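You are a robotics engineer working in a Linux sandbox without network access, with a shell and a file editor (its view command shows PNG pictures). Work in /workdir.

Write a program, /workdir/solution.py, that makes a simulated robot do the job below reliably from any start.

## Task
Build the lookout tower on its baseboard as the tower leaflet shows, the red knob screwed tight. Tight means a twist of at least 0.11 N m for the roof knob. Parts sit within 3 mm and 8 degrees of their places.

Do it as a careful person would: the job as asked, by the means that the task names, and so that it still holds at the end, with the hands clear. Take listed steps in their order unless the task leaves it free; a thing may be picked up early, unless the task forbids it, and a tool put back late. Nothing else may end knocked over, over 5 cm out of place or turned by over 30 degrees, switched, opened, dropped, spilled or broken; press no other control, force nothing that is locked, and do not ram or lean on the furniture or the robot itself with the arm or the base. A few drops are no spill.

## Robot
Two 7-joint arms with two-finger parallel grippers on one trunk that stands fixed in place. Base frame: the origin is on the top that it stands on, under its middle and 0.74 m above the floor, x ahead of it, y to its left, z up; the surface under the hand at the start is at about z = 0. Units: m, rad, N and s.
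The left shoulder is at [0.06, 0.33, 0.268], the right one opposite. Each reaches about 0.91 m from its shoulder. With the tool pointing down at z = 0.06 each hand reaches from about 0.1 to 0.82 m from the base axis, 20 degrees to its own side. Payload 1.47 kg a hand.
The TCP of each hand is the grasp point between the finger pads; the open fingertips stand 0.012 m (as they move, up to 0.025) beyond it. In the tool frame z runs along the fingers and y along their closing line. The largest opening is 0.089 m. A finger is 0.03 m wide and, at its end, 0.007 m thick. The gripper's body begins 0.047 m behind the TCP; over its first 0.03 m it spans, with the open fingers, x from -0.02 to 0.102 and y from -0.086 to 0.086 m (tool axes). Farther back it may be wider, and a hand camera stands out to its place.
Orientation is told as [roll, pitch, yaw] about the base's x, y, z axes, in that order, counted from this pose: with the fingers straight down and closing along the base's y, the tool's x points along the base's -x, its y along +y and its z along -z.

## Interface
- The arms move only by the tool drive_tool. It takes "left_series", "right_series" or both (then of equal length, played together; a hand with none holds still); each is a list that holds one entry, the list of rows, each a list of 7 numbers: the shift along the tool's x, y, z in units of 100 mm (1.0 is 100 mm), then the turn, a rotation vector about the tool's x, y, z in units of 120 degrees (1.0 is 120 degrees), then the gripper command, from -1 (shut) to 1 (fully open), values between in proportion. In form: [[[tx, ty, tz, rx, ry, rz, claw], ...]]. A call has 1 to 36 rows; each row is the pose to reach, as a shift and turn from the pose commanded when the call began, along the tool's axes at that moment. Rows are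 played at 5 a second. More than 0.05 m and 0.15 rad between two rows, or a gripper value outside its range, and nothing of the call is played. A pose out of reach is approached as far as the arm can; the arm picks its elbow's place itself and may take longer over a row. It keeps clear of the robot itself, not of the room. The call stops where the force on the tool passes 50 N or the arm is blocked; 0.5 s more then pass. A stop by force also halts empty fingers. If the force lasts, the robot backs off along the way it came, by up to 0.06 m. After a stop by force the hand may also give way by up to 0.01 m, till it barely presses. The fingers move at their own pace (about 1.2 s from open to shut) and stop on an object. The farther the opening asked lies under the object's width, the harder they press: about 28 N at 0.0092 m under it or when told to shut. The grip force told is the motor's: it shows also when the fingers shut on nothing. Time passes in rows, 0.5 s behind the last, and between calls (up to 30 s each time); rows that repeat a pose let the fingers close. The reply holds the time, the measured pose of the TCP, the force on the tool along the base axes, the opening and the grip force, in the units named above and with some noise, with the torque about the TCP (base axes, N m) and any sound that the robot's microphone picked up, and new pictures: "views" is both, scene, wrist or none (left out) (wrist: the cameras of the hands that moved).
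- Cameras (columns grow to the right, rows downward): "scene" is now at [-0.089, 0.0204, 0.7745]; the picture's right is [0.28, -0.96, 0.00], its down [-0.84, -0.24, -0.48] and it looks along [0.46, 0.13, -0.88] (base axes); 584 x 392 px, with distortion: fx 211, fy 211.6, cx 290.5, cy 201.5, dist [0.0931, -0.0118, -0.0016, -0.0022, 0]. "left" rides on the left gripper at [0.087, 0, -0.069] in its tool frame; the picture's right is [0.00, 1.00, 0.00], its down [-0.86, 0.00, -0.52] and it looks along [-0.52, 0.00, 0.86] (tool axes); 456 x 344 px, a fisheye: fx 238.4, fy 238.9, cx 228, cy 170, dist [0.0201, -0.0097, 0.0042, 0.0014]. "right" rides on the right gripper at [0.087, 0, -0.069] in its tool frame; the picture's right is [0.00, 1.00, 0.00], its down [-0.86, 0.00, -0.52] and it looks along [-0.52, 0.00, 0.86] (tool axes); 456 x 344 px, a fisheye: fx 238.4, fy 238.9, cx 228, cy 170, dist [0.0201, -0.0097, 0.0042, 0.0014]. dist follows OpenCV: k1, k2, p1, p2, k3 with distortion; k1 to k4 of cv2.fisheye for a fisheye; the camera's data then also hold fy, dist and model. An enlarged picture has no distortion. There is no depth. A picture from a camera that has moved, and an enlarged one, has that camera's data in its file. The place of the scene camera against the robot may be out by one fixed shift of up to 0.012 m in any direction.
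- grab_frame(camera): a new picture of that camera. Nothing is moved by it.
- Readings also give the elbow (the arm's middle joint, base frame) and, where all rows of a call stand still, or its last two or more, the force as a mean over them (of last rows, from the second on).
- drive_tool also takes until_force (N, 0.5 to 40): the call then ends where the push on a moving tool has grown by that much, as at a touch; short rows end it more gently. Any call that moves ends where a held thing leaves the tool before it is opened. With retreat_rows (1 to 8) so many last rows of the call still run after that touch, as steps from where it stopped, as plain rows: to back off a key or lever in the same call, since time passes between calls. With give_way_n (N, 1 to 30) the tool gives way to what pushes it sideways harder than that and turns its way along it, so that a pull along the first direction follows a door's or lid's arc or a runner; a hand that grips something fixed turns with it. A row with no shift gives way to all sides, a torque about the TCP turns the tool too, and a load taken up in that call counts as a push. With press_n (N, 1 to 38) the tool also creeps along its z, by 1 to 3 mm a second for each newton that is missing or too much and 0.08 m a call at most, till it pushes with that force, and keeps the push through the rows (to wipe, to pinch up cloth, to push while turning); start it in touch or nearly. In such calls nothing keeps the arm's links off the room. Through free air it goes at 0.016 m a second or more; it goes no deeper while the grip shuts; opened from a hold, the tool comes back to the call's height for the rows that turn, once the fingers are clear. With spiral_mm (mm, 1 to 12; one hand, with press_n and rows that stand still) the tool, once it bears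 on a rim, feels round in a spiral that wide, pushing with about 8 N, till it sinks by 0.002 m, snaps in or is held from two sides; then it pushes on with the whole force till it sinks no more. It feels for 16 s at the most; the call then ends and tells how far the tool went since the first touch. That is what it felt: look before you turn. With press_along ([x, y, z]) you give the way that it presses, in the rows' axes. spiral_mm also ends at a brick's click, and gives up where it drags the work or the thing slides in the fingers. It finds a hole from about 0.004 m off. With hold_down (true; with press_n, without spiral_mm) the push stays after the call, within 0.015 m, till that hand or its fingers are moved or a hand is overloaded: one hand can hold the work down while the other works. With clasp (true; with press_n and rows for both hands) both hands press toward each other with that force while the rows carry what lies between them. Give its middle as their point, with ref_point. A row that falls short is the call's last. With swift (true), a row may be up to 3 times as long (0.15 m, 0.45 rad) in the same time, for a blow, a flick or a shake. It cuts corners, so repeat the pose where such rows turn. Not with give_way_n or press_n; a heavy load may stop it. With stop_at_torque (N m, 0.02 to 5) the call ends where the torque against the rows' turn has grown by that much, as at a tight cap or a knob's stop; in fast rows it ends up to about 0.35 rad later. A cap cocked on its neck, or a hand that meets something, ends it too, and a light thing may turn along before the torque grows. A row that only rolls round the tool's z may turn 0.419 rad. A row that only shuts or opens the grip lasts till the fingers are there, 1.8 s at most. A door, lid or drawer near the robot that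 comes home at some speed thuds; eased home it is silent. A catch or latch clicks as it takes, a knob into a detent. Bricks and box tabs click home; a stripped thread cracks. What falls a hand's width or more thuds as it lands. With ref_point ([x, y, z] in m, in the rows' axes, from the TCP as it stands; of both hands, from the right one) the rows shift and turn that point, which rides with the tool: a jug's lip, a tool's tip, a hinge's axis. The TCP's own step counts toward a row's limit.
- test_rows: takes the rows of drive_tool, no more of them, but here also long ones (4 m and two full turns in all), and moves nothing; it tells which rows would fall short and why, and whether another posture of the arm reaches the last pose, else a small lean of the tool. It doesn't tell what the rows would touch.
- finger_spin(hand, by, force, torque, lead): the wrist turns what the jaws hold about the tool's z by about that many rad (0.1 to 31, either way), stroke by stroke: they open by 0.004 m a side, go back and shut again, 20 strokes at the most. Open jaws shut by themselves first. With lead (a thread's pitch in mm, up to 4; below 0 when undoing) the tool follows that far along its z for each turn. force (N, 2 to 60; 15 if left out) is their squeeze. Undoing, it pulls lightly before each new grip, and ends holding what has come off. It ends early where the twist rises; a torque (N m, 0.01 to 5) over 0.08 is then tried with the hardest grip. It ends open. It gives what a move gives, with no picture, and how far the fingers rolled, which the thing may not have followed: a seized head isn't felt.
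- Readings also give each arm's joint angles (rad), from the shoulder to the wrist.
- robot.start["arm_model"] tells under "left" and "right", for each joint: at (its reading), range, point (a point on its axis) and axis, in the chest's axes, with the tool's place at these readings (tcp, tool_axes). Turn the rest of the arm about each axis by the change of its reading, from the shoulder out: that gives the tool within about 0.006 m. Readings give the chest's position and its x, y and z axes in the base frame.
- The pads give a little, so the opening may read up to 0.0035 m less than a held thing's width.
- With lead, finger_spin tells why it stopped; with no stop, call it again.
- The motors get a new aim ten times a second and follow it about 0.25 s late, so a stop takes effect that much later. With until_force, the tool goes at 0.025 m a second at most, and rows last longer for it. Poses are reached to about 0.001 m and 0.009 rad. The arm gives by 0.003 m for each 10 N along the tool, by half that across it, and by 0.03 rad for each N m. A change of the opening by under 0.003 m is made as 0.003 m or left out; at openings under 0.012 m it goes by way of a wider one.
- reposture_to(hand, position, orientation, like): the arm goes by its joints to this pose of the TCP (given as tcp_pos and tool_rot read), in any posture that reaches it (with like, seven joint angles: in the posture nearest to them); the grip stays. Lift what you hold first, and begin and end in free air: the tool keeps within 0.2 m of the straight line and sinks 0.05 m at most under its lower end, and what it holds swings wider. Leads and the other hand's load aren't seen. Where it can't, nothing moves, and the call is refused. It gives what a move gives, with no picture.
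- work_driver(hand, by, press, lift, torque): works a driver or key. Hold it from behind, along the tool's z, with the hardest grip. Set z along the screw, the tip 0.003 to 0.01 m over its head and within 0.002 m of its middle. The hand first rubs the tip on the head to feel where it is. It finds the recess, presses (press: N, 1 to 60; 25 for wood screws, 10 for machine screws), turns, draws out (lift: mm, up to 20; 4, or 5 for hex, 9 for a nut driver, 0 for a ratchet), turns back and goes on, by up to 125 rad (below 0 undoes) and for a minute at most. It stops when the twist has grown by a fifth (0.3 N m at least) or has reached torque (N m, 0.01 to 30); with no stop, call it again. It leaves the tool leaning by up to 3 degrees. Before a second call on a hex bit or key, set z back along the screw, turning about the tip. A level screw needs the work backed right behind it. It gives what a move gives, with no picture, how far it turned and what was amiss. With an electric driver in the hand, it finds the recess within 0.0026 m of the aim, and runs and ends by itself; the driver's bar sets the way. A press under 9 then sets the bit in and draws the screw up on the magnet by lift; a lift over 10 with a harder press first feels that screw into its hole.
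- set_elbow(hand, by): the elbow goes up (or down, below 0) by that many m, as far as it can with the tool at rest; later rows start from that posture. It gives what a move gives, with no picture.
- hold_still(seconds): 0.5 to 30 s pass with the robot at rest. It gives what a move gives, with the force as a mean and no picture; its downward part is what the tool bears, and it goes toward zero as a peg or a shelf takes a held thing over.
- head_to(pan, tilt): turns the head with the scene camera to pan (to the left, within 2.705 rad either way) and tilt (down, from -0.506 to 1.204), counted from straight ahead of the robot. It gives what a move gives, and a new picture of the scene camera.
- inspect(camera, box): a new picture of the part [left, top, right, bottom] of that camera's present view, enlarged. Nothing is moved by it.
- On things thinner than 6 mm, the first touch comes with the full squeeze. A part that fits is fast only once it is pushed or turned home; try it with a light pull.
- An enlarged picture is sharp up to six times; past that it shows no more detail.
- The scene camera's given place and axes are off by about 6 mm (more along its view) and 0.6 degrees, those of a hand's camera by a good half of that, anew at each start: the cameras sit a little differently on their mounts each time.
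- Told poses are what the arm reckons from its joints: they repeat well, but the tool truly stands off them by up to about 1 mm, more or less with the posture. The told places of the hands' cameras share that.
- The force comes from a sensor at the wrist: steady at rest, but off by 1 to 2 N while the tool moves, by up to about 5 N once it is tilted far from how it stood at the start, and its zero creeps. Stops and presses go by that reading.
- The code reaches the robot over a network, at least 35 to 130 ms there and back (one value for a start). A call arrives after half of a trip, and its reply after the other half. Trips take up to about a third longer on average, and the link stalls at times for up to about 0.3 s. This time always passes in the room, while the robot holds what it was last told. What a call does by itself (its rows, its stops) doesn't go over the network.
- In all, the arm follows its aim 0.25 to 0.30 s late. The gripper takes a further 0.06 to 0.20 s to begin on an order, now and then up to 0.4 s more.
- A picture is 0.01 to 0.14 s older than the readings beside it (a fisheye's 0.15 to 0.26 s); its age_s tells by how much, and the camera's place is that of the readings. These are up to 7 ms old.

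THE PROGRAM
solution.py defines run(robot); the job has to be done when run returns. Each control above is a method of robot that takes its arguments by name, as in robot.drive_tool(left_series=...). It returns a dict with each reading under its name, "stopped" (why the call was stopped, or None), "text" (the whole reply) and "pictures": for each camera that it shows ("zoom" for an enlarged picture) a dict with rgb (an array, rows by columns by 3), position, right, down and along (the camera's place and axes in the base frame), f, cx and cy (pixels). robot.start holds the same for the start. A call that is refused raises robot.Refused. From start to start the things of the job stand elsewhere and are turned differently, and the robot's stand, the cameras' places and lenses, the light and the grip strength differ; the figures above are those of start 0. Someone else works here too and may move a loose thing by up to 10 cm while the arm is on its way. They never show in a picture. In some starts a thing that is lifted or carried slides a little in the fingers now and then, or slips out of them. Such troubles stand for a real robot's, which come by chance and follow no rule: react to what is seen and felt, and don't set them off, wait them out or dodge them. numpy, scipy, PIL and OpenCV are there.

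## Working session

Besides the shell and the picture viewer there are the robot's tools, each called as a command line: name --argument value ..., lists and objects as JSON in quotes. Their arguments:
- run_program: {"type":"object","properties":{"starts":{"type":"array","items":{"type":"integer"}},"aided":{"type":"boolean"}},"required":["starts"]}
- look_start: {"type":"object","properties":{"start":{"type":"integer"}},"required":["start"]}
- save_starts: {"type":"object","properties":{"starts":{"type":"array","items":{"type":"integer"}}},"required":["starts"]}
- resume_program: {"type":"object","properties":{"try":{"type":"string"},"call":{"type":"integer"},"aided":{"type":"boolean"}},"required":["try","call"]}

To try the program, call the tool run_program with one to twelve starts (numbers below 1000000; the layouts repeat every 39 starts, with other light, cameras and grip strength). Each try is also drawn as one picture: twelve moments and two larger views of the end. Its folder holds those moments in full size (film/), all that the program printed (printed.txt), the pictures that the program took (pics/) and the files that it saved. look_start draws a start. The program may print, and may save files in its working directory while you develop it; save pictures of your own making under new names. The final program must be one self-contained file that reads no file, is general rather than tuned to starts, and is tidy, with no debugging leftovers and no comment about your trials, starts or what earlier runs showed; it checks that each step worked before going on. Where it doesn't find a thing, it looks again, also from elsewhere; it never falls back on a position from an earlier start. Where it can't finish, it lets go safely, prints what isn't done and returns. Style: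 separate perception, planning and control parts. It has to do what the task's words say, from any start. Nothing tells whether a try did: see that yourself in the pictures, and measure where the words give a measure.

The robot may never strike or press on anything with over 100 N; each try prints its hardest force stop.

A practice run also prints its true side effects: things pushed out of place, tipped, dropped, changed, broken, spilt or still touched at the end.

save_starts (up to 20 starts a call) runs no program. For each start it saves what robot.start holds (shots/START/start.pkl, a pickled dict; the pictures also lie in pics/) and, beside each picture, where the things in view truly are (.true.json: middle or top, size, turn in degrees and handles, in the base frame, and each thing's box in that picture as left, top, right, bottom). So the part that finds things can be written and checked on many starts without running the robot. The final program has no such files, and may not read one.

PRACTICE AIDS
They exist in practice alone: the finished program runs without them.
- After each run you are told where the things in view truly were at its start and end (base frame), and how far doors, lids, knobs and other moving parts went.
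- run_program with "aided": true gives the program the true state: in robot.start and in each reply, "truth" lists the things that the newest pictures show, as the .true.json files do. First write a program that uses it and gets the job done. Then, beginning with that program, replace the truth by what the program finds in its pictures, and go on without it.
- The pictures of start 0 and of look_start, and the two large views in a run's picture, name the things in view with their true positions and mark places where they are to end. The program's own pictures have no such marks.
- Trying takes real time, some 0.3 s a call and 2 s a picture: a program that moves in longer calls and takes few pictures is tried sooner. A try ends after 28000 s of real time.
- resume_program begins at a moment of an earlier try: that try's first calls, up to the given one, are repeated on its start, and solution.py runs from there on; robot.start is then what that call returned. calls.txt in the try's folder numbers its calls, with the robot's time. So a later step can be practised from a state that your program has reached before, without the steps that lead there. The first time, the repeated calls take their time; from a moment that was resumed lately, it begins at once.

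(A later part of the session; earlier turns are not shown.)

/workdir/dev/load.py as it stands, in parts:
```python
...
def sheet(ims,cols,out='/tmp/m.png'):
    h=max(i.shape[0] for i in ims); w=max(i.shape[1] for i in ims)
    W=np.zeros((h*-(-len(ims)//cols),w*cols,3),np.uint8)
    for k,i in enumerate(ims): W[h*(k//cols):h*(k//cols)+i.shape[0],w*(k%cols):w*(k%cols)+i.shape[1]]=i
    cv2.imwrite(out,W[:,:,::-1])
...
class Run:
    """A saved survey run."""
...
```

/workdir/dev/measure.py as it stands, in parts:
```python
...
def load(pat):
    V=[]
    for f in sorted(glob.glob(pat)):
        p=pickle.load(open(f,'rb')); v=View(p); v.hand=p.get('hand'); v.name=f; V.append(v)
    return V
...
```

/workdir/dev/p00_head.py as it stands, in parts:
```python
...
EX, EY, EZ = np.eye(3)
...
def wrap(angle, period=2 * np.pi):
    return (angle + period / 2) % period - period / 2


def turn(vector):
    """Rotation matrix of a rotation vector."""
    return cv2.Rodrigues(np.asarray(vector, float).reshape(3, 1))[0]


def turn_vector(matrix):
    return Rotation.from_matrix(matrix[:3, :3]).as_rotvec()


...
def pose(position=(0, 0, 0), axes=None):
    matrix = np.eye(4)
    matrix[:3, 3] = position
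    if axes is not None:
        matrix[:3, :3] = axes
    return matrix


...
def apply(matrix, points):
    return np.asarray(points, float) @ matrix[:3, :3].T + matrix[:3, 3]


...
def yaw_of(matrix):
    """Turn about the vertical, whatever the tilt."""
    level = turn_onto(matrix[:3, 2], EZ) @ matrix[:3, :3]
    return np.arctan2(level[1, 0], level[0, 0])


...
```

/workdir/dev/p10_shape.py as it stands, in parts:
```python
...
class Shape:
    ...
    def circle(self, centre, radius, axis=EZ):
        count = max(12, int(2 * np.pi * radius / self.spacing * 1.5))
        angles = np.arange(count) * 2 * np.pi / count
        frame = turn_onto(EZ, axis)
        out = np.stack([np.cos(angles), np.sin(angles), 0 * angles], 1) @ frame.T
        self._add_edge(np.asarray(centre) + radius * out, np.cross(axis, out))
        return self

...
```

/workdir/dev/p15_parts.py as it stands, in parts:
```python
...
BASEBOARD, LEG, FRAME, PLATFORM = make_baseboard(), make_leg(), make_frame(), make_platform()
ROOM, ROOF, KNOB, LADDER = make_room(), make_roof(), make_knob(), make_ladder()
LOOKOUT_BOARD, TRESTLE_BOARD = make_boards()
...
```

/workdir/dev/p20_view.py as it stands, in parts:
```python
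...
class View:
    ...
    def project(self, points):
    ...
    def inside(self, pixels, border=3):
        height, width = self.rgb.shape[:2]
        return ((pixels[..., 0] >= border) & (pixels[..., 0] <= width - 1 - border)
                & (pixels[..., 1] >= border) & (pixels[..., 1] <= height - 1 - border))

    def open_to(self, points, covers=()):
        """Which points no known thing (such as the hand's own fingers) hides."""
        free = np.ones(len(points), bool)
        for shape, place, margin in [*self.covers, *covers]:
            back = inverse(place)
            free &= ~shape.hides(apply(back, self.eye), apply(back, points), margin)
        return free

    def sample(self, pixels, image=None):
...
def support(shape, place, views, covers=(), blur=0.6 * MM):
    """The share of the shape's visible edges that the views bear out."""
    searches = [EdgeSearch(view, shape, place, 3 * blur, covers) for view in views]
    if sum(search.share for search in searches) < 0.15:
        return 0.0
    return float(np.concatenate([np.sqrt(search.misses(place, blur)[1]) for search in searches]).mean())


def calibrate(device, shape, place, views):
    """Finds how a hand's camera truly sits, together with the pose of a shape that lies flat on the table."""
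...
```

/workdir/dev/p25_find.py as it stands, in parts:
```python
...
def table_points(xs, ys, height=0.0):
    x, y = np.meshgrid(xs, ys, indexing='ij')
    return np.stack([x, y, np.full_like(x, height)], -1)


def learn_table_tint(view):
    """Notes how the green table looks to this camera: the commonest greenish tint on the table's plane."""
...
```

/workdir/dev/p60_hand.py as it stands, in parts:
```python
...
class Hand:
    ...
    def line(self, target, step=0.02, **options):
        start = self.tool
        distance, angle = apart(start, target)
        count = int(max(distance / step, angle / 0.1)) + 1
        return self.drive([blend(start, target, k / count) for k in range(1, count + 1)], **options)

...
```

View /tmp/m.png

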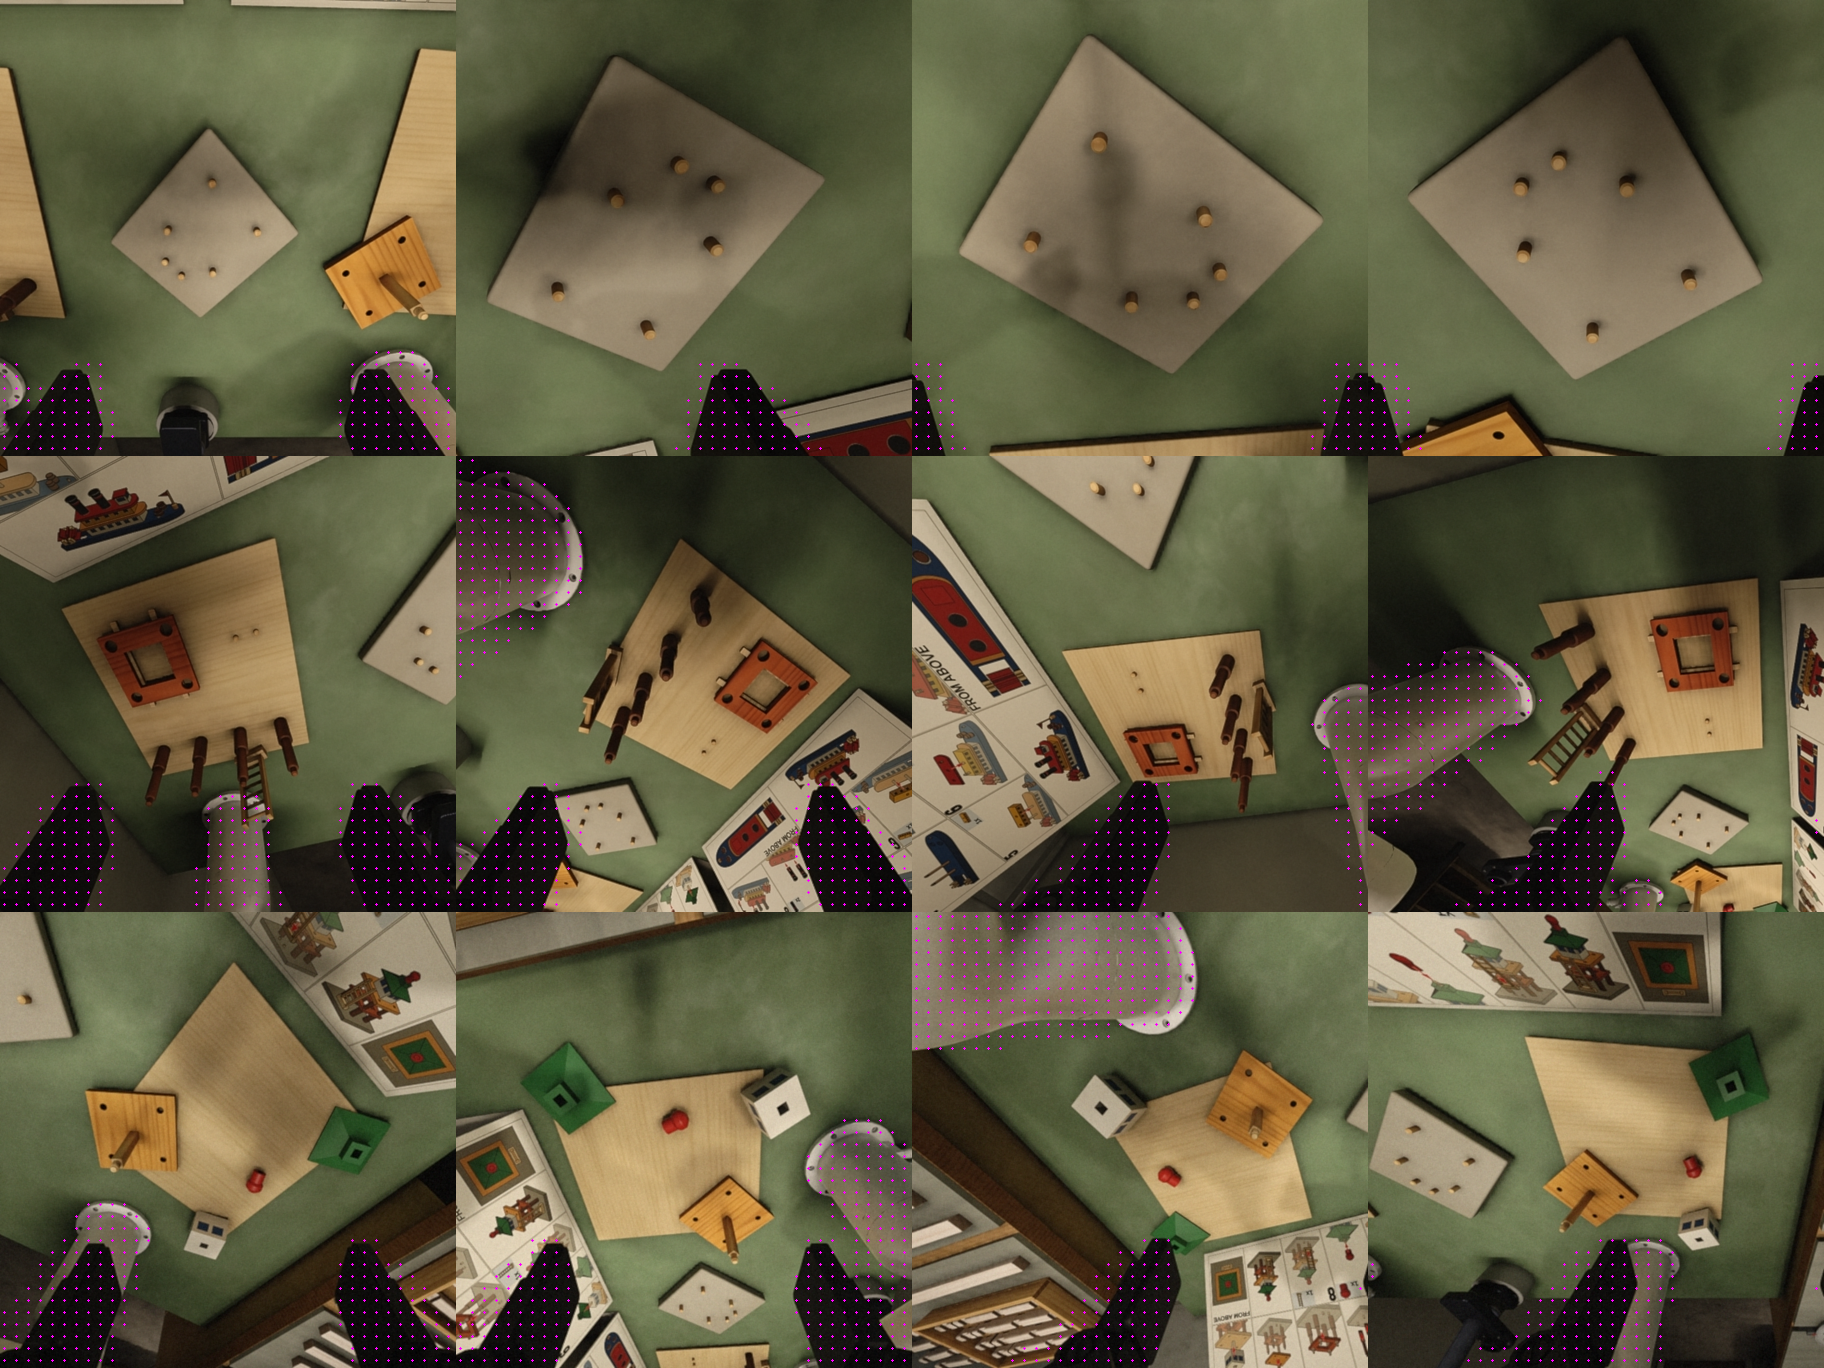

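run_program --starts '[10,12,16,21,14,17,30,34,1,13,29,9]' --aided true

```text
start 10: the program ran to its end; ended at 88 s after 60 calls; force stops 0; side effects: none; picture: runs/009_start10/film.png
truly, at the start (base frame, m): tower baseboard middle [0.343, 0.178, 0.018], turned 69.0 degrees; tower leg middle [0.24, 0.571, 0.067], turned -88.0 degrees; tower leg middle [0.242, 0.509, 0.067], turned -88.0 degrees; tower leg middle [0.244, 0.447, 0.067], turned -88.0 degrees; tower leg middle [0.245, 0.385, 0.067], turned -88.0 degrees; brace frame middle [0.381, 0.532, 0.022], turned -88.0 degrees; tower platform middle [0.231, -0.254, 0.061], turned 77.0 degrees; lookout room middle [0.397, -0.224, 0.031], turned -98.0 degrees; tower roof middle [0.37, -0.033, 0.027], turned 171.0 degrees; toy ladder middle [0.097, 0.577, 0.007], turned 69.0 degrees; roof knob middle [0.349, -0.138, 0.021], turned -11.0 degrees; tower leaflet middle [0.604, -0.075, 0.133], turned -90.0 degrees; lookout board middle [0.329, -0.165, 0.005], turned -81.0 degrees; trestle board middle [0.333, 0.48, 0.009], turned -88.0 degrees
truly, at the end (base frame, m): tower baseboard middle [0.343, 0.178, 0.018], turned 69.0 degrees; tower leg middle [0.24, 0.571, 0.067], turned -88.0 degrees; tower leg middle [0.242, 0.509, 0.067], turned -88.0 degrees; tower leg middle [0.244, 0.447, 0.067], turned -88.0 degrees; tower leg middle [0.245, 0.385, 0.067], turned -88.0 degrees; brace frame middle [0.381, 0.532, 0.022], turned -88.0 degrees; tower platform middle [0.231, -0.254, 0.061], turned 77.0 degrees; lookout room middle [0.397, -0.224, 0.031], turned -98.0 degrees; tower roof middle [0.37, -0.033, 0.027], turned 171.0 degrees; toy ladder middle [0.097, 0.577, 0.007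], turned 69.0 degrees; roof knob middle [0.349, -0.138, 0.021], turned -11.0 degrees; long rough log middle [0.218, -0.57, 0.137], turned -91.0 degrees; short rough log middle [0.172, -0.55, 0.137], turned -91.0 degrees; long notched log middle [0.372, -0.549, 0.145], turned -90.0 degrees; longest rough log middle [0.305, -0.6, 0.137], turned -89.0 degrees; long notched log middle [0.407, -0.55, 0.145], turned -91.0 degrees
truly, parts that move: mitre lock knob turns from 0 (shut) to 120 (open) degrees: -0 at the start, -0 to -0 on the way, -0 at the end
left done 9 46.0
right done 18 88.2

start 12: the program ran to its end; ended at 90 s after 59 calls; force stops 0; side effects: none; picture: runs/009_start12/film.png
truly, at the start (base frame, m): tower baseboard middle [0.272, 0.035, 0.018], turned 66.0 degrees; tower leg middle [0.234, 0.485, 0.067], turned -93.0 degrees; tower leg middle [0.231, 0.423, 0.067], turned -93.0 degrees; tower leg middle [0.228, 0.361, 0.067], turned -93.0 degrees; tower leg middle [0.225, 0.299, 0.067], turned -93.0 degrees; brace frame middle [0.372, 0.435, 0.022], turned -93.0 degrees; tower platform middle [0.184, -0.212, 0.06], turned -157.0 degrees; lookout room middle [0.208, -0.379, 0.031], turned 156.0 degrees; tower roof middle [0.34, -0.194, 0.027], turned -176.0 degrees; toy ladder middle [0.197, 0.174, 0.007], turned 168.0 degrees; roof knob middle [0.336, -0.392, 0.021], turned 98.0 degrees; tower leaflet middle [0.603, -0.185, 0.133], turned -90.0 degrees; steamer leaflet middle [0.604, 0.285, 0.133], turned -90.0 degrees; lookout board middle [0.333, -0.292, 0.005], turned -91.0 degrees; trestle board middle [0.319, 0.387, 0.009], turned -93.0 degrees
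truly, at the end (base frame, m): tower baseboard middle [0.272, 0.035, 0.018], turned 66.0 degrees; tower leg middle [0.234, 0.485, 0.067], turned -93.0 degrees; tower leg middle [0.231, 0.423, 0.067], turned -93.0 degrees; tower leg middle [0.228, 0.361, 0.067], turned -93.0 degrees; tower leg middle [0.225, 0.299, 0.067], turned -93.0 degrees; brace frame middle [0.372, 0.435, 0.022], turned -93.0 degrees; tower platform middle [0.184, -0.212, 0.06], turned -157.0 degrees; lookout room middle [0.208, -0.379, 0.031], turned 156.0 degrees; tower roof middle [0.34, -0.194, 0.027], turned -176.0 degrees; toy ladder middle [0.197, 0.174, 0.007], turned 168.0 degrees; roof knob middle [0.336, -0.392, 0.021], turned 98.0 degrees; long notched log middle [0.372, -0.649, 0.145], turned -91.0 degrees; short rough log middle [0.172, -0.65, 0.137], turned -92.0 degrees; long rough log middle [0.218, -0.67, 0.137], turned -91.0 degrees; shortest rough log middle [0.125, -0.64, 0.137], turned -90.0 degrees; long notched log middle [0.407, -0.65, 0.145], turned -91.0 degrees
left done 9 45.7
right done 18 90.1

start 16: the program ran to its end; ended at 84 s after 58 calls; force stops 0; side effects: none; picture: runs/009_start16/film.png
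truly, at the start (base frame, m): tower baseboard middle [0.304, -0.103, 0.018], turned 71.0 degrees; tower leg middle [0.195, 0.338, 0.067], turned -90.0 degrees; tower leg middle [0.195, 0.276, 0.067], turned -90.0 degrees; tower leg middle [0.195, 0.214, 0.067], turned -90.0 degrees; tower leg middle [0.195, 0.152, 0.067], turned -90.0 degrees; brace frame middle [0.335, 0.295, 0.022], turned -90.0 degrees; tower platform middle [0.213, -0.406, 0.061], turned 37.0 degrees; lookout room middle [0.437, -0.433, 0.031], turned -172.0 degrees; tower roof middle [0.356, -0.282, 0.027], turned 87.0 degrees; toy ladder middle [0.484, 0.163, 0.042], turned -90.0 degrees; roof knob middle [0.374, -0.505, 0.021], turned -167.0 degrees; steamer leaflet middle [0.604, 0.185, 0.133], turned -90.0 degrees; lookout board middle [0.34, -0.393, 0.005], turned -88.0 degrees; tower leaflet middle [0.604, -0.275, 0.133], turned -90.0 degrees; long notched log middle [0.372, -0.749, 0.145], turned -91.0 degrees; long notched log middle [0.407, -0.75, 0.145], turned -91.0 degrees
truly, at the end (base frame, m): tower baseboard middle [0.304, -0.103, 0.018], turned 71.0 degrees; tower leg middle [0.195, 0.338, 0.067], turned -90.0 degrees; tower leg middle [0.195, 0.276, 0.067], turned -90.0 degrees; tower leg middle [0.195, 0.214, 0.067], turned -90.0 degrees; tower leg middle [0.195, 0.152, 0.067], turned -90.0 degrees; brace frame middle [0.335, 0.295, 0.022], turned -90.0 degrees; tower platform middle [0.213, -0.406, 0.061], turned 37.0 degrees; lookout room middle [0.437, -0.433, 0.031], turned -172.0 degrees; tower roof middle [0.356, -0.282, 0.027], turned 87.0 degrees; toy ladder middle [0.484, 0.163, 0.042], turned -90.0 degrees; roof knob middle [0.374, -0.505, 0.021], turned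 -167.0 degrees; long notched log middle [0.372, -0.749, 0.145], turned -91.0 degrees; short rough log middle [0.172, -0.75, 0.137], turned -92.0 degrees; long rough log middle [0.218, -0.77, 0.137], turned -91.0 degrees; shortest rough log middle [0.125, -0.74, 0.137], turned -90.0 degrees; long notched log middle [0.407, -0.75, 0.145], turned -91.0 degrees
left done 9 46.1
right done 18 83.7

start 21: the program ran to its end; ended at 93 s after 60 calls; force stops 0; side effects: none; picture: runs/009_start21/film.png
truly, at the start (base frame, m): tower baseboard middle [0.348, 0.088, 0.018], turned 114.0 degrees; tower leg middle [0.221, 0.539, 0.067], turned -86.0 degrees; tower leg middle [0.226, 0.477, 0.067], turned -86.0 degrees; tower leg middle [0.231, 0.416, 0.067], turned -86.0 degrees; tower leg middle [0.235, 0.354, 0.067], turned -86.0 degrees; brace frame middle [0.364, 0.507, 0.022], turned -86.0 degrees; tower platform middle [0.195, -0.139, 0.061], turned -171.0 degrees; lookout room middle [0.177, -0.248, 0.031], turned 171.0 degrees; tower roof middle [0.411, -0.184, 0.027], turned 88.0 degrees; toy ladder middle [0.511, 0.386, 0.07], turned 157.0 degrees; roof knob middle [0.477, -0.309, 0.012], turned 147.0 degrees; tower leaflet middle [0.588, -0.076, 0.133], turned -89.0 degrees; lookout board middle [0.294, -0.198, 0.005], turned -97.0 degrees; steamer leaflet middle [0.604, 0.385, 0.133], turned -90.0 degrees; trestle board middle [0.318, 0.453, 0.009], turned -86.0 degrees
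truly, at the end (base frame, m): tower baseboard middle [0.348, 0.088, 0.018], turned 114.0 degrees; tower leg middle [0.221, 0.539, 0.067], turned -86.0 degrees; tower leg middle [0.226, 0.477, 0.067], turned -86.0 degrees; tower leg middle [0.231, 0.416, 0.067], turned -86.0 degrees; tower leg middle [0.235, 0.354, 0.067], turned -86.0 degrees; brace frame middle [0.364, 0.507, 0.022], turned -86.0 degrees; tower platform middle [0.195, -0.139, 0.061], turned -171.0 degrees; lookout room middle [0.177, -0.248, 0.031], turned 171.0 degrees; tower roof middle [0.411, -0.184, 0.027], turned 88.0 degrees; toy ladder middle [0.511, 0.386, 0.07], turned 157.0 degrees; roof knob middle [0.477, -0.309, 0.012], turned 147.0 degrees; long rough log middle [0.218, -0.57, 0.137], turned -91.0 degrees; long notched log middle [0.372, -0.549, 0.145], turned -90.0 degrees; short rough log middle [0.172, -0.55, 0.137], turned -91.0 degrees; longest rough log middle [0.305, -0.6, 0.137], turned -89.0 degrees; long notched log middle [0.407, -0.55, 0.145], turned -91.0 degrees
left done 9 46.6
right done 18 93.4

start 14: the program ran to its end; ended at 90 s after 61 calls; force stops 0; side effects: none; picture: runs/009_start14/film.png
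truly, at the start (base frame, m): tower baseboard middle [0.307, 0.13, 0.018], turned -108.0 degrees; tower leg middle [0.247, 0.51, 0.067], turned -90.0 degrees; tower leg middle [0.247, 0.448, 0.067], turned -90.0 degrees; tower leg middle [0.247, 0.386, 0.067], turned -90.0 degrees; tower leg middle [0.247, 0.324, 0.067], turned -90.0 degrees; brace frame middle [0.387, 0.467, 0.022], turned -90.0 degrees; tower platform middle [0.185, -0.152, 0.061], turned 30.0 degrees; lookout room middle [0.245, -0.31, 0.031], turned 14.0 degrees; tower roof middle [0.363, -0.181, 0.027], turned -59.0 degrees; toy ladder middle [0.147, 0.369, 0.068], turned -83.0 degrees; roof knob middle [0.315, -0.34, 0.021], turned 87.0 degrees; steamer leaflet middle [0.604, 0.285, 0.133], turned -90.0 degrees; tower leaflet middle [0.595, -0.164, 0.133], turned -91.0 degrees; trestle board middle [0.337, 0.417, 0.009], turned -90.0 degrees; long notched log middle [0.477, -0.65, 0.145], turned -90.0 degrees; long notched log middle [0.442, -0.65, 0.145], turned -90.0 degrees
truly, at the end (base frame, m): tower baseboard middle [0.307, 0.13, 0.018], turned -108.0 degrees; tower leg middle [0.247, 0.51, 0.067], turned -90.0 degrees; tower leg middle [0.247, 0.448, 0.067], turned -90.0 degrees; tower leg middle [0.247, 0.386, 0.067], turned -90.0 degrees; tower leg middle [0.247, 0.324, 0.067], turned -90.0 degrees; brace frame middle [0.387, 0.467, 0.022], turned -90.0 degrees; tower platform middle [0.185, -0.152, 0.061], turned 30.0 degrees; lookout room middle [0.245, -0.31, 0.031], turned 14.0 degrees; tower roof middle [0.363, -0.181, 0.027], turned -59.0 degrees; toy ladder middle [0.147, 0.369, 0.068], turned -83.0 degrees; roof knob middle [0.315, -0.34, 0.021], turned 87.0 degrees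; long notched log middle [0.372, -0.649, 0.145], turned -90.0 degrees; short rough log middle [0.172, -0.65, 0.137], turned -91.0 degrees; long rough log middle [0.218, -0.67, 0.137], turned -91.0 degrees; shortest rough log middle [0.125, -0.64, 0.137], turned -90.0 degrees; long notched log middle [0.407, -0.65, 0.145], turned -91.0 degrees
left done 9 46.3
right done 18 89.8

start 17: the program ran to its end; ended at 86 s after 58 calls; force stops 0; side effects: none; picture: runs/009_start17/film.png
truly, at the start (base frame, m): tower baseboard middle [0.259, 0.005, 0.018], turned -14.0 degrees; tower leg middle [0.179, 0.381, 0.067], turned -90.0 degrees; tower leg middle [0.179, 0.319, 0.067], turned -90.0 degrees; tower leg middle [0.18, 0.257, 0.067], turned -90.0 degrees; tower leg middle [0.18, 0.195, 0.067], turned -90.0 degrees; brace frame middle [0.319, 0.339, 0.022], turned -90.0 degrees; tower platform middle [0.187, -0.228, 0.061], turned 96.0 degrees; lookout room middle [0.241, -0.487, 0.029], turned 107.0 degrees; tower roof middle [0.386, -0.229, 0.026], turned 21.0 degrees; toy ladder middle [0.232, 0.223, 0.077], turned -31.0 degrees; roof knob middle [0.27, -0.357, 0.021], turned 140.0 degrees; tower leaflet middle [0.589, -0.259, 0.133], turned -90.0 degrees; lookout board middle [0.3, -0.352, 0.005], turned -101.0 degrees; steamer leaflet middle [0.604, 0.185, 0.133], turned -90.0 degrees; trestle board middle [0.269, 0.288, 0.009], turned -90.0 degrees
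truly, at the end (base frame, m): tower baseboard middle [0.259, 0.005, 0.018], turned -14.0 degrees; tower leg middle [0.179, 0.381, 0.067], turned -90.0 degrees; tower leg middle [0.179, 0.319, 0.067], turned -90.0 degrees; tower leg middle [0.18, 0.257, 0.067], turned -90.0 degrees; tower leg middle [0.18, 0.195, 0.067], turned -90.0 degrees; brace frame middle [0.319, 0.339, 0.022], turned -90.0 degrees; tower platform middle [0.187, -0.228, 0.061], turned 96.0 degrees; lookout room middle [0.241, -0.487, 0.029], turned 107.0 degrees; tower roof middle [0.386, -0.229, 0.026], turned 21.0 degrees; toy ladder middle [0.232, 0.223, 0.077], turned -31.0 degrees; roof knob middle [0.27, -0.357, 0.021], turned 140.0 degrees; long notched log middle [0.372, -0.749, 0.145], turned -91.0 degrees; short rough log middle [0.172, -0.75, 0.137], turned -92.0 degrees; long rough log middle [0.218, -0.77, 0.137], turned -91.0 degrees; shortest rough log middle [0.125, -0.74, 0.137], turned -90.0 degrees; mitre lock knob middle [0.017, -0.72, 0.187], turned to -0.0 degrees (shut 0.0, open 120.0)
truly, parts that move: mitre lock knob turns from 0 (shut) to 120 (open) degrees: -0 at the start, -0 to -0 on the way, -0 at the end
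left done 9 47.4
right done 18 85.6

start 30: the program ran to its end; ended at 88 s after 58 calls; force stops 0; side effects: none; picture: runs/009_start30/film.png
truly, at the start (base frame, m): tower baseboard middle [0.283, -0.067, 0.018], turned 159.0 degrees; tower leg middle [0.188, 0.402, 0.067], turned -94.0 degrees; tower leg middle [0.184, 0.341, 0.067], turned -94.0 degrees; tower leg middle [0.18, 0.279, 0.067], turned -94.0 degrees; tower leg middle [0.176, 0.217, 0.067], turned -94.0 degrees; brace frame middle [0.325, 0.35, 0.022], turned -94.0 degrees; tower platform middle [0.218, -0.307, 0.061], turned 25.0 degrees; lookout room middle [0.437, -0.443, 0.031], turned -148.0 degrees; tower roof middle [0.445, -0.288, 0.027], turned -91.0 degrees; toy ladder middle [0.221, 0.186, 0.077], turned -54.0 degrees; roof knob middle [0.22, -0.478, 0.021], turned 76.0 degrees; long rough log middle [0.218, -0.77, 0.137], turned -91.0 degrees; short rough log middle [0.172, -0.75, 0.137], turned -91.0 degrees; shortest rough log middle [0.125, -0.74, 0.137], turned -90.0 degrees; longest rough log middle [0.305, -0.8, 0.137], turned -89.0 degrees; long notched log middle [0.372, -0.749, 0.145], turned -90.0 degrees
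truly, at the end (base frame, m): tower baseboard middle [0.283, -0.067, 0.018], turned 159.0 degrees; tower leg middle [0.188, 0.402, 0.067], turned -94.0 degrees; tower leg middle [0.184, 0.341, 0.067], turned -94.0 degrees; tower leg middle [0.18, 0.279, 0.067], turned -94.0 degrees; tower leg middle [0.176, 0.217, 0.067], turned -94.0 degrees; brace frame middle [0.325, 0.35, 0.022], turned -94.0 degrees; tower platform middle [0.218, -0.307, 0.061], turned 25.0 degrees; lookout room middle [0.437, -0.443, 0.031], turned -148.0 degrees; tower roof middle [0.445, -0.288, 0.027], turned -91.0 degrees; toy ladder middle [0.221, 0.186, 0.077], turned -54.0 degrees; roof knob middle [0.22, -0.478, 0.021], turned 76.0 degrees; long notched log middle [0.372, -0.749, 0.145], turned -90.0 degrees; short rough log middle [0.172, -0.75, 0.137], turned -91.0 degrees; long rough log middle [0.218, -0.77, 0.137], turned -91.0 degrees; shortest rough log middle [0.125, -0.74, 0.137], turned -90.0 degrees; mitre lock knob middle [0.017, -0.72, 0.187], turned to -0.0 degrees (shut 0.0, open 120.0)
truly, parts that move: mitre lock knob turns from 0 (shut) to 120 (open) degrees: -0 at the start, -0 to -0 on the way, -0 at the end
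left done 9 49.8
right done 18 88.1

start 34: the program ran to its end; ended at 96 s after 61 calls; force stops 0; side effects: none; picture: runs/009_start34/film.png
truly, at the start (base frame, m): tower baseboard middle [0.25, 0.209, 0.018], turned 179.0 degrees; tower leg middle [0.18, 0.602, 0.067], turned -88.0 degrees; tower leg middle [0.182, 0.54, 0.067], turned -88.0 degrees; tower leg middle [0.184, 0.478, 0.067], turned -88.0 degrees; tower leg middle [0.186, 0.416, 0.067], turned -88.0 degrees; brace frame middle [0.321, 0.564, 0.022], turned -88.0 degrees; tower platform middle [0.186, -0.161, 0.061], turned -28.0 degrees; lookout room middle [0.366, -0.245, 0.031], turned -151.0 degrees; tower roof middle [0.393, -0.096, 0.027], turned 76.0 degrees; toy ladder middle [0.269, 0.472, 0.077], turned 81.0 degrees; roof knob middle [0.348, -0.362, 0.017], turned -124.0 degrees; tower leaflet middle [0.582, -0.101, 0.133], turned -92.0 degrees; trestle board middle [0.273, 0.512, 0.009], turned -88.0 degrees; lookout board middle [0.316, -0.205, 0.005], turned -88.0 degrees
truly, at the end (base frame, m): tower baseboard middle [0.25, 0.209, 0.018], turned 179.0 degrees; tower leg middle [0.18, 0.602, 0.067], turned -88.0 degrees; tower leg middle [0.182, 0.54, 0.067], turned -88.0 degrees; tower leg middle [0.184, 0.478, 0.067], turned -88.0 degrees; tower leg middle [0.186, 0.416, 0.067], turned -88.0 degrees; brace frame middle [0.321, 0.564, 0.022], turned -88.0 degrees; tower platform middle [0.186, -0.161, 0.061], turned -28.0 degrees; lookout room middle [0.366, -0.245, 0.031], turned -151.0 degrees; tower roof middle [0.393, -0.096, 0.027], turned 76.0 degrees; toy ladder middle [0.269, 0.472, 0.077], turned 81.0 degrees; roof knob middle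 [0.348, -0.362, 0.017], turned -124.0 degrees; long rough log middle [0.218, -0.57, 0.137], turned -91.0 degrees; long notched log middle [0.372, -0.549, 0.145], turned -90.0 degrees; short rough log middle [0.172, -0.55, 0.137], turned -91.0 degrees; longest rough log middle [0.305, -0.6, 0.137], turned -89.0 degrees; long notched log middle [0.407, -0.55, 0.145], turned -91.0 degrees
truly, parts that move: mitre lock knob turns from 0 (shut) to 120 (open) degrees: -0 at the start, -0 to -0 on the way, -0 at the end
left done 9 48.9
right done 18 96.0

start 1: the program ran to its end; ended at 90 s after 59 calls; force stops 0; side effects: none; picture: runs/009_start1/film.png
truly, at the start (base frame, m): tower baseboard middle [0.289, 0.015, 0.018], turned -156.0 degrees; tower leg middle [0.193, 0.46, 0.067], turned -84.0 degrees; tower leg middle [0.2, 0.398, 0.067], turned -84.0 degrees; tower leg middle [0.206, 0.337, 0.067], turned -84.0 degrees; tower leg middle [0.213, 0.275, 0.067], turned -84.0 degrees; brace frame middle [0.337, 0.432, 0.022], turned -84.0 degrees; tower platform middle [0.239, -0.195, 0.061], turned 28.0 degrees; lookout room middle [0.274, -0.364, 0.031], turned 47.0 degrees; tower roof middle [0.409, -0.307, 0.027], turned -167.0 degrees; toy ladder middle [0.405, 0.274, 0.077], turned 152.0 degrees; roof knob middle [0.498, -0.23, 0.016], turned -21.0 degrees; tower leaflet middle [0.604, -0.175, 0.133], turned -90.0 degrees; lookout board middle [0.325, -0.265, 0.005], turned -90.0 degrees; steamer leaflet middle [0.604, 0.285, 0.133], turned -90.0 degrees; trestle board middle [0.293, 0.377, 0.009], turned -84.0 degrees
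truly, at the end (base frame, m): tower baseboard middle [0.289, 0.015, 0.018], turned -156.0 degrees; tower leg middle [0.193, 0.46, 0.067], turned -84.0 degrees; tower leg middle [0.2, 0.398, 0.067], turned -84.0 degrees; tower leg middle [0.206, 0.337, 0.067], turned -84.0 degrees; tower leg middle [0.213, 0.275, 0.067], turned -84.0 degrees; brace frame middle [0.337, 0.432, 0.022], turned -84.0 degrees; tower platform middle [0.239, -0.195, 0.061], turned 28.0 degrees; lookout room middle [0.274, -0.364, 0.031], turned 47.0 degrees; tower roof middle [0.409, -0.307, 0.027], turned -167.0 degrees; toy ladder middle [0.405, 0.274, 0.077], turned 152.0 degrees; roof knob middle [0.498, -0.23, 0.016], turned -21.0 degrees; long notched log middle [0.372, -0.649, 0.145], turned -91.0 degrees; short rough log middle [0.172, -0.65, 0.137], turned -92.0 degrees; long rough log middle [0.218, -0.67, 0.137], turned -91.0 degrees; shortest rough log middle [0.125, -0.64, 0.137], turned -90.0 degrees; long notched log middle [0.407, -0.65, 0.145], turned -91.0 degrees
left done 9 43.9
right done 18 89.6

start 13: the program ran to its end; ended at 87 s after 60 calls; force stops 0; side effects: none; picture: runs/009_start13/film.png
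truly, at the start (base frame, m): tower baseboard middle [0.286, 0.112, 0.018], turned 67.0 degrees; tower leg middle [0.252, 0.532, 0.067], turned -104.0 degrees; tower leg middle [0.238, 0.472, 0.067], turned -104.0 degrees; tower leg middle [0.223, 0.411, 0.067], turned -104.0 degrees; tower leg middle [0.208, 0.351, 0.067], turned -104.0 degrees; brace frame middle [0.378, 0.457, 0.022], turned -104.0 degrees; tower platform middle [0.194, -0.127, 0.061], turned 134.0 degrees; lookout room middle [0.318, -0.319, 0.031], turned 135.0 degrees; tower roof middle [0.344, -0.144, 0.027], turned -106.0 degrees; toy ladder middle [0.424, 0.333, 0.077], turned -32.0 degrees; roof knob middle [0.453, -0.331, 0.018], turned -65.0 degrees; tower leaflet middle [0.597, -0.118, 0.133], turned -89.0 degrees; steamer leaflet middle [0.604, 0.335, 0.133], turned -90.0 degrees; trestle board middle [0.318, 0.42, 0.009], turned -104.0 degrees; lookout board middle [0.323, -0.213, 0.005], turned -81.0 degrees
truly, at the end (base frame, m): tower baseboard middle [0.286, 0.112, 0.018], turned 67.0 degrees; tower leg middle [0.252, 0.532, 0.067], turned -104.0 degrees; tower leg middle [0.238, 0.472, 0.067], turned -104.0 degrees; tower leg middle [0.223, 0.411, 0.067], turned -104.0 degrees; tower leg middle [0.208, 0.351, 0.067], turned -104.0 degrees; brace frame middle [0.378, 0.457, 0.022], turned -104.0 degrees; tower platform middle [0.194, -0.127, 0.061], turned 134.0 degrees; lookout room middle [0.318, -0.319, 0.031], turned 135.0 degrees; tower roof middle [0.344, -0.144, 0.027], turned -106.0 degrees; toy ladder middle [0.424, 0.333, 0.077], turned -32.0 degrees; roof knob middle [0.453, -0.331, 0.018], turned -65.0 degrees; long rough log middle [0.218, -0.62, 0.137],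 turned -91.0 degrees; long notched log middle [0.372, -0.599, 0.145], turned -91.0 degrees; short rough log middle [0.172, -0.6, 0.137], turned -92.0 degrees; longest rough log middle [0.305, -0.65, 0.137], turned -89.0 degrees; shortest rough log middle [0.125, -0.59, 0.137], turned -90.0 degrees
left done 9 42.0
right done 18 86.6

start 29: the program ran to its end; ended at 92 s after 59 calls; force stops 0; side effects: none; picture: runs/009_start29/film.png
truly, at the start (base frame, m): tower baseboard middle [0.324, 0.143, 0.018], turned -116.0 degrees; tower leg middle [0.236, 0.539, 0.067], turned -92.0 degrees; tower leg middle [0.233, 0.477, 0.067], turned -92.0 degrees; tower leg middle [0.231, 0.415, 0.067], turned -92.0 degrees; tower leg middle [0.228, 0.353, 0.067], turned -92.0 degrees; brace frame middle [0.374, 0.49, 0.022], turned -92.0 degrees; tower platform middle [0.321, -0.091, 0.061], turned 160.0 degrees; lookout room middle [0.173, -0.123, 0.03], turned -122.0 degrees; tower roof middle [0.331, -0.255, 0.027], turned 168.0 degrees; toy ladder middle [0.403, 0.358, 0.077], turned 147.0 degrees; roof knob middle [0.507, -0.304, 0.012], turned 178.0 degrees; tower leaflet middle [0.598, -0.064, 0.133], turned -90.0 degrees; steamer leaflet middle [0.604, 0.385, 0.133], turned -90.0 degrees; trestle board middle [0.322, 0.443, 0.009], turned -92.0 degrees; lookout board middle [0.315, -0.181, 0.005], turned -95.0 degrees
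truly, at the end (base frame, m): tower baseboard middle [0.324, 0.143, 0.018], turned -116.0 degrees; tower leg middle [0.236, 0.539, 0.067], turned -92.0 degrees; tower leg middle [0.233, 0.477, 0.067], turned -92.0 degrees; tower leg middle [0.231, 0.415, 0.067], turned -92.0 degrees; tower leg middle [0.228, 0.353, 0.067], turned -92.0 degrees; brace frame middle [0.374, 0.49, 0.022], turned -92.0 degrees; tower platform middle [0.321, -0.091, 0.061], turned 160.0 degrees; lookout room middle [0.173, -0.123, 0.03], turned -122.0 degrees; tower roof middle [0.331, -0.255, 0.027], turned 168.0 degrees; toy ladder middle [0.403, 0.358, 0.077], turned 147.0 degrees; roof knob middle [0.507, -0.304, 0.012], turned 178.0 degrees; long rough log middle [0.218, -0.57, 0.137], turned -91.0 degrees; long notched log middle [0.372, -0.549, 0.145], turned -91.0 degrees; short rough log middle [0.172, -0.55, 0.137], turned -92.0 degrees; longest rough log middle [0.305, -0.6, 0.137], turned -89.0 degrees; long notched log middle [0.407, -0.55, 0.145], turned -91.0 degrees
truly, parts that move: mitre lock knob turns from 0 (shut) to 120 (open) degrees: -0 at the start, -0 to -0 on the way, -0 at the end; mitre gauge head turns from 0 (shut) to 60 (open) degrees: -0 at the start, -0 to -0 on the way, -0 at the end
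left done 9 48.2
right done 18 92.2

start 9: the program ran to its end; ended at 92 s after 59 calls; force stops 0; side effects: none; picture: runs/009_start9/film.png
truly, at the start (base frame, m): tower baseboard middle [0.299, 0.022, 0.018], turned 137.0 degrees; tower leg middle [0.232, 0.387, 0.067], turned -93.0 degrees; tower leg middle [0.229, 0.326, 0.067], turned -93.0 degrees; tower leg middle [0.225, 0.264, 0.067], turned -93.0 degrees; tower leg middle [0.222, 0.202, 0.067], turned -93.0 degrees; brace frame middle [0.37, 0.337, 0.022], turned -93.0 degrees; tower platform middle [0.19, -0.234, 0.06], turned 50.0 degrees; lookout room middle [0.288, -0.444, 0.031], turned 162.0 degrees; tower roof middle [0.408, -0.186, 0.025], turned 93.0 degrees; toy ladder middle [0.436, 0.21, 0.077], turned -23.0 degrees; roof knob middle [0.339, -0.366, 0.021], turned -108.0 degrees; tower leaflet middle [0.604, -0.275, 0.133], turned -90.0 degrees; steamer leaflet middle [0.604, 0.185, 0.133], turned -90.0 degrees; lookout board middle [0.335, -0.326, 0.005], turned -92.0 degrees; trestle board middle [0.317, 0.289, 0.009], turned -93.0 degrees
truly, at the end (base frame, m): tower baseboard middle [0.299, 0.022, 0.018], turned 137.0 degrees; tower leg middle [0.232, 0.387, 0.067], turned -93.0 degrees; tower leg middle [0.229, 0.326, 0.067], turned -93.0 degrees; tower leg middle [0.225, 0.264, 0.067], turned -93.0 degrees; tower leg middle [0.222, 0.202, 0.067], turned -93.0 degrees; brace frame middle [0.37, 0.337, 0.022], turned -93.0 degrees; tower platform middle [0.19, -0.234, 0.06], turned 50.0 degrees; lookout room middle [0.288, -0.444, 0.031], turned 162.0 degrees; tower roof middle [0.408, -0.186, 0.025], turned 93.0 degrees; toy ladder middle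 [0.436, 0.21, 0.077], turned -23.0 degrees; roof knob middle [0.339, -0.366, 0.021], turned -108.0 degrees; long notched log middle [0.372, -0.749, 0.145], turned -91.0 degrees; short rough log middle [0.172, -0.75, 0.137], turned -92.0 degrees; long rough log middle [0.218, -0.77, 0.137], turned -91.0 degrees; shortest rough log middle [0.125, -0.74, 0.137], turned -90.0 degrees; mitre lock knob middle [0.017, -0.72, 0.187], turned to -0.0 degrees (shut 0.0, open 120.0)
truly, parts that move: mitre lock knob turns from 0 (shut) to 120 (open) degrees: -0 at the start, -0 to -0 on the way, -0 at the end
left done 9 53.6
right done 18 91.9
```

```bash
cd /workdir && cat >> dev/load.py <<'EOF'
NAMES={'tower baseboard':BASEBOARD,'tower leg':LEG,'brace frame':FRAME,'tower platform':PLATFORM,'lookout room':ROOM,'tower roof':ROOF,'roof knob':KNOB,'toy ladder':LADDER,'lookout board':LOOKOUT_BOARD,'trestle board':TRESTLE_BOARD}
def truth(R): return R.start['truth']
def tpose(t):
    p=NAMES[t['name']]; ax=turn(EZ*np.radians(t['yaw']))@turn(EX*np.radians(t['tilt'] if t['tilt']>30 else 0))
    if t['name']=='trestle board': return pose([*t['centre'][:2],0],ax)
    return pose(np.array(t['centre'])-ax@p.shape.middle,ax)
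SURVEYS=sorted(glob.glob('/workdir/runs/00[89]_start*'),key=lambda p:int(p.split('start')[1]))
EOF
cat > /tmp/a.py <<'EOF'
exec(open('/workdir/dev/load.py').read())
import collections
S=collections.defaultdict(list); mounts={}
for path in SURVEYS:
    R=Run(path); T=truth(R); b=[t for t in T if t['name']=='tower baseboard'][0]; out=[]
    for side,o in (('left',0),('right',9)):
        vs=R.views[o:o+5]; P0=tpose(b); P0[2,3]=0; t0=time.time()
        P=calibrate(R.dev[side],BASEBOARD.shape,P0,vs); m=R.dev[side].mount
        learn_table_tint(vs[0])
        out.append(f"{side} d{np.round((P[:3,3]-P0[:3,3])*1000,1)} {np.degrees(wrap(yaw_of(P)-yaw_of(P0))):.1f} m{np.round(m[:3,3]*1000,1)} {np.round(np.degrees(turn_vector(m)),2)} sup {support(BASEBOARD.shape,P,vs):.2f}")
        for v in R.views[o+5:o+9]+[vs[1]]:
            for t in T:
                if t['name'] not in NAMES or (t['tilt']>3 and t['name']!='roof knob'): continue
                part=NAMES[t['name']]; Q=tpose(t)
                if t['name']=='roof knob': pts=np.array([t['centre']])+np.random.randn(10,3)*0.002
                else:
                    pts=np.vstack([np.random.dirichlet(np.ones(len(pc))*0.3,12)@pc for pc in (part.shape.pieces[:1] if 'board' in t['name'] or 'platform' in t['name'] else part.shape.pieces)]); pts=apply(Q,pts)
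                u=v.project(pts); ok=v.inside(u)&v.open_to(pts)
                if ok.mean()>0.8: S[t['name']].append(v.sample(u[ok],v.tint)-v.device.table_tint)
            pts=table_points(np.arange(0.0,0.12,0.02),np.arange(-0.2,0.2,0.04)).reshape(-1,3); u=v.project(pts); ok=v.inside(u)&v.open_to(pts)
            if ok.any(): S['table'].append(v.sample(u[ok],v.tint)-v.device.table_tint)
    print(path[-7:],' | '.join(out),np.round(R.dev['left'].table_tint,2))
im=np.full((700,1000,3),255,np.uint8)
col={'tower baseboard':(128,128,128),'tower leg':(90,50,20),'brace frame':(200,60,0),'tower platform':(255,160,0),'lookout room':(0,0,255),'tower roof':(0,160,0),'roof knob':(255,0,0),'toy ladder':(200,0,200),'lookout board':(0,200,200),'trestle board':(0,200,200),'table':(150,220,0)}
for k,v in S.items():
    v=np.vstack(v); print(k,len(v),*[np.percentile(v[:,i],[5,25,50,75,95]).round(2) for i in range(3)])
    for p in v[np.random.choice(len(v),500)]: cv2.circle(im,(int(350+p[0]*300),int(300-p[1]*300)),2,col[k],-1)
for a in np.arange(-1,2.1,0.5): cv2.line(im,(int(350+a*300),0),(int(350+a*300),700),(200,200,200)); cv2.line(im,(0,int(300-a*300)),(1000,int(300-a*300)),(200,200,200))
sheet([im],1)
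EOF
python3 /tmp/a.py
```

```text
_start0 left d[1.2 1.1 0.4] -1.1 m[ 0.5 10.1 -3.5] [1.45 0.05 0.9 ] sup 0.57 | right d[ 0.7  0.9 -0. ] -0.5 m[-1.1  3.8 -2.2] [ 0.23 -0.11 -0.16] sup 0.88 [-0.05 -0.49  4.18]
_start1 left d[-0.2  0.8 -0.3] 0.2 m[-3.5 -0.7 -3.7] [ 0.35 -0.04 -0.01] sup 0.92 | right d[-0.5  0.5 -0. ] 0.3 m[ 3.2 -2.  -4.5] [-0.1   0.07  0.07] sup 0.91 [-0.11 -0.32  4.5 ]
_start9 left d[ 0.6 -0.3  0. ] -0.3 m[ 1.5 -0.1  2.4] [ 0.   -0.16 -0.27] sup 0.89 | right d[ 0.1  0.6 -0. ] -0.2 m[-1.6  2.6 -1. ] [ 0.42  0.   -0.1 ] sup 0.91 [-0.2  -0.28  4.45]
start10 left d[-0.9 -0.4 -0.4] 0.1 m[ 0.2 -1.7 -6.9] [-0.02 -0.13 -0.33] sup 0.85 | right d[-0.5  0.6  0. ] -0.1 m[-3.4  0.1  1.5] [ 0.45 -0.03  0.17] sup 0.90 [-0.15 -0.28  4.51]
start11 left d[-0.4 -0.9  0. ] -0.1 m[0.6 2.3 4.9] [0.32 0.07 0.31] sup 0.89 | right d[-0.6 -0.5  0. ] -0.2 m[-0.1  1.  -6. ] [ 0.34 -0.07  0.19] sup 0.89 [-0.07 -0.4   4.5 ]
start12 left d[-0.6  0.  -0. ] 0.3 m[-0.7 -1.1 -4.4] [ 0.11 -0.17 -0.09] sup 0.89 | right d[-1.1 -0.3  0.1] 0.4 m[-1.4 -0.2  0.4] [ 0.26  0.27 -0.15] sup 0.89 [-0.19 -0.21  4.55]
start13 left d[ 0.4  0.3 -0.9] 0.4 m[-2.3 -0.8 -4.2] [-0.06  0.48  0.27] sup 0.86 | right d[-1.5 -0.3 -0.1] 0.5 m[ 1.8  0.4 -0.5] [ 0.25  0.08 -0.24] sup 0.88 [-0.11 -0.27  4.76]
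start14 left d[ 0.3 -0.3 -0. ] 0.5 m[ 1.  -2.8 -2.3] [ 0.13 -0.05  0.34] sup 0.91 | right d[-0.3  0.5 -0.1] 0.5 m[  0.3   2.7 -11.9] [0.27 0.01 0.12] sup 0.91 [-0.17 -0.26  4.62]
start16 left d[0.3 0.5 0. ] 0.2 m[ 0.6 -1.9 -0.4] [ 0.34  0.07 -0.46] sup 0.88 | right d[ 0.3  0.8 -1. ] 0.2 m[ 0.8  4.4 -8.1] [ 0.49  0.28 -0.44] sup 0.91 [-0.09 -0.43  4.22]
start17 left d[-0.2 -0.5 -0.1] 0.3 m[-1.7  2.   1.8] [ 0.22 -0.22 -0.24] sup 0.89 | right d[-1.5 -1.2  0. ] 0.4 m[ 1.6 -1.   5.4] [ 0.5   0.16 -0.3 ] sup 0.90 [-0.13 -0.18  4.58]
start21 left d[ 0.3  0.3 -0. ] -0.5 m[-3.7  2.3 -0. ] [ 0.6   0.5  -0.02] sup 0.89 | right d[0.6 0.6 0.3] -0.4 m[ 0.8  3.9 -0.7] [ 0.11  0.22 -0.1 ] sup 0.90 [-0.14 -0.27  4.77]
start29 left d[-0.2 -0.1 -0.1] -0.4 m[ 4.2  1.4 -6.1] [ 0.24 -0.31 -0.17] sup 0.91 | right d[-0.1 -0.1 -0. ] -0.5 m[-2.4  4.2  1.8] [ 0.32 -0.    0.05] sup 0.89 [-0.09 -0.28  4.78]
start30 left d[-0.1 -0.9  0. ] 0.1 m[-1.3 -0.1  1. ] [ 0.06  0.04 -0.05] sup 0.86 | right d[-0.4  0.1 -0. ] 0.1 m[-3.7 -0.4 -0.4] [0.09 0.25 0.19] sup 0.89 [-0.2  -0.23  4.65]
start34 left d[-0.6 -0.6  0. ] -0.3 m[-1.   4.6  3.5] [ 0.16 -0.36  0.15] sup 0.91 | right d[-0.8  0.4 -0. ] -0.2 m[-3.4  3.6 -1.1] [ 0.45 -0.08 -0.1 ] sup 0.89 [-0.23 -0.2   4.7 ]
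tower leg 7704 [0.4  0.53 0.61 0.67 0.75] [-0.2  -0.14 -0.08 -0.01  0.1 ] [-1.78 -1.51 -1.25 -0.92 -0.43]
brace frame 2684 [0.61 0.82 0.88 0.93 1.  ] [-0.42 -0.36 -0.31 -0.26 -0.12] [-1.36 -0.79 -0.56 -0.37 -0.12]
trestle board 527 [0.25 0.28 0.31 0.36 0.89] [-0.33 -0.12 -0.05 -0.03  0.06] [-1.14 -0.29  0.07  0.29  0.6 ]
tower baseboard 871 [0.15 0.17 0.19 0.19 0.22] [0.09 0.15 0.16 0.18 0.22] [-0.14  0.33  0.46  0.57  0.69]
table 2849 [-0.02 -0.01 -0.    0.01  0.08] [-0.05 -0.01  0.    0.02  0.07] [-0.84 -0.1   0.04  0.15  0.27]
tower platform 633 [0.37 0.43 0.47 0.51 0.59] [-0.57 -0.48 -0.42 -0.37 -0.31] [-0.49 -0.03  0.16  0.27  0.42]
lookout room 528 [0.13 0.16 0.18 0.2  0.26] [0.05 0.17 0.2  0.22 0.27] [-0.64  0.37  0.66  0.78  0.87]
tower roof 1902 [-0.58 -0.5  -0.41 -0.29 -0.08] [-0.4  -0.32 -0.23 -0.14  0.03] [-1.36 -0.68 -0.35 -0.11  0.17]
roof knob 580 [1.03 1.2  1.33 1.42 1.55] [0.02 0.06 0.1  0.13 0.18] [-0.88 -0.63 -0.46 -0.28 -0.04]
lookout board 609 [-0.27  0.24  0.27  0.3   0.5 ] [-0.44 -0.06 -0.01  0.02  0.06] [-0.34  0.22  0.44  0.56  0.7 ]
toy ladder 3755 [0.21 0.31 0.37 0.44 0.52] [-0.41 -0.25 -0.16 -0.1  -0.04] [-1.42 -0.8  -0.4  -0.08  0.21]
```

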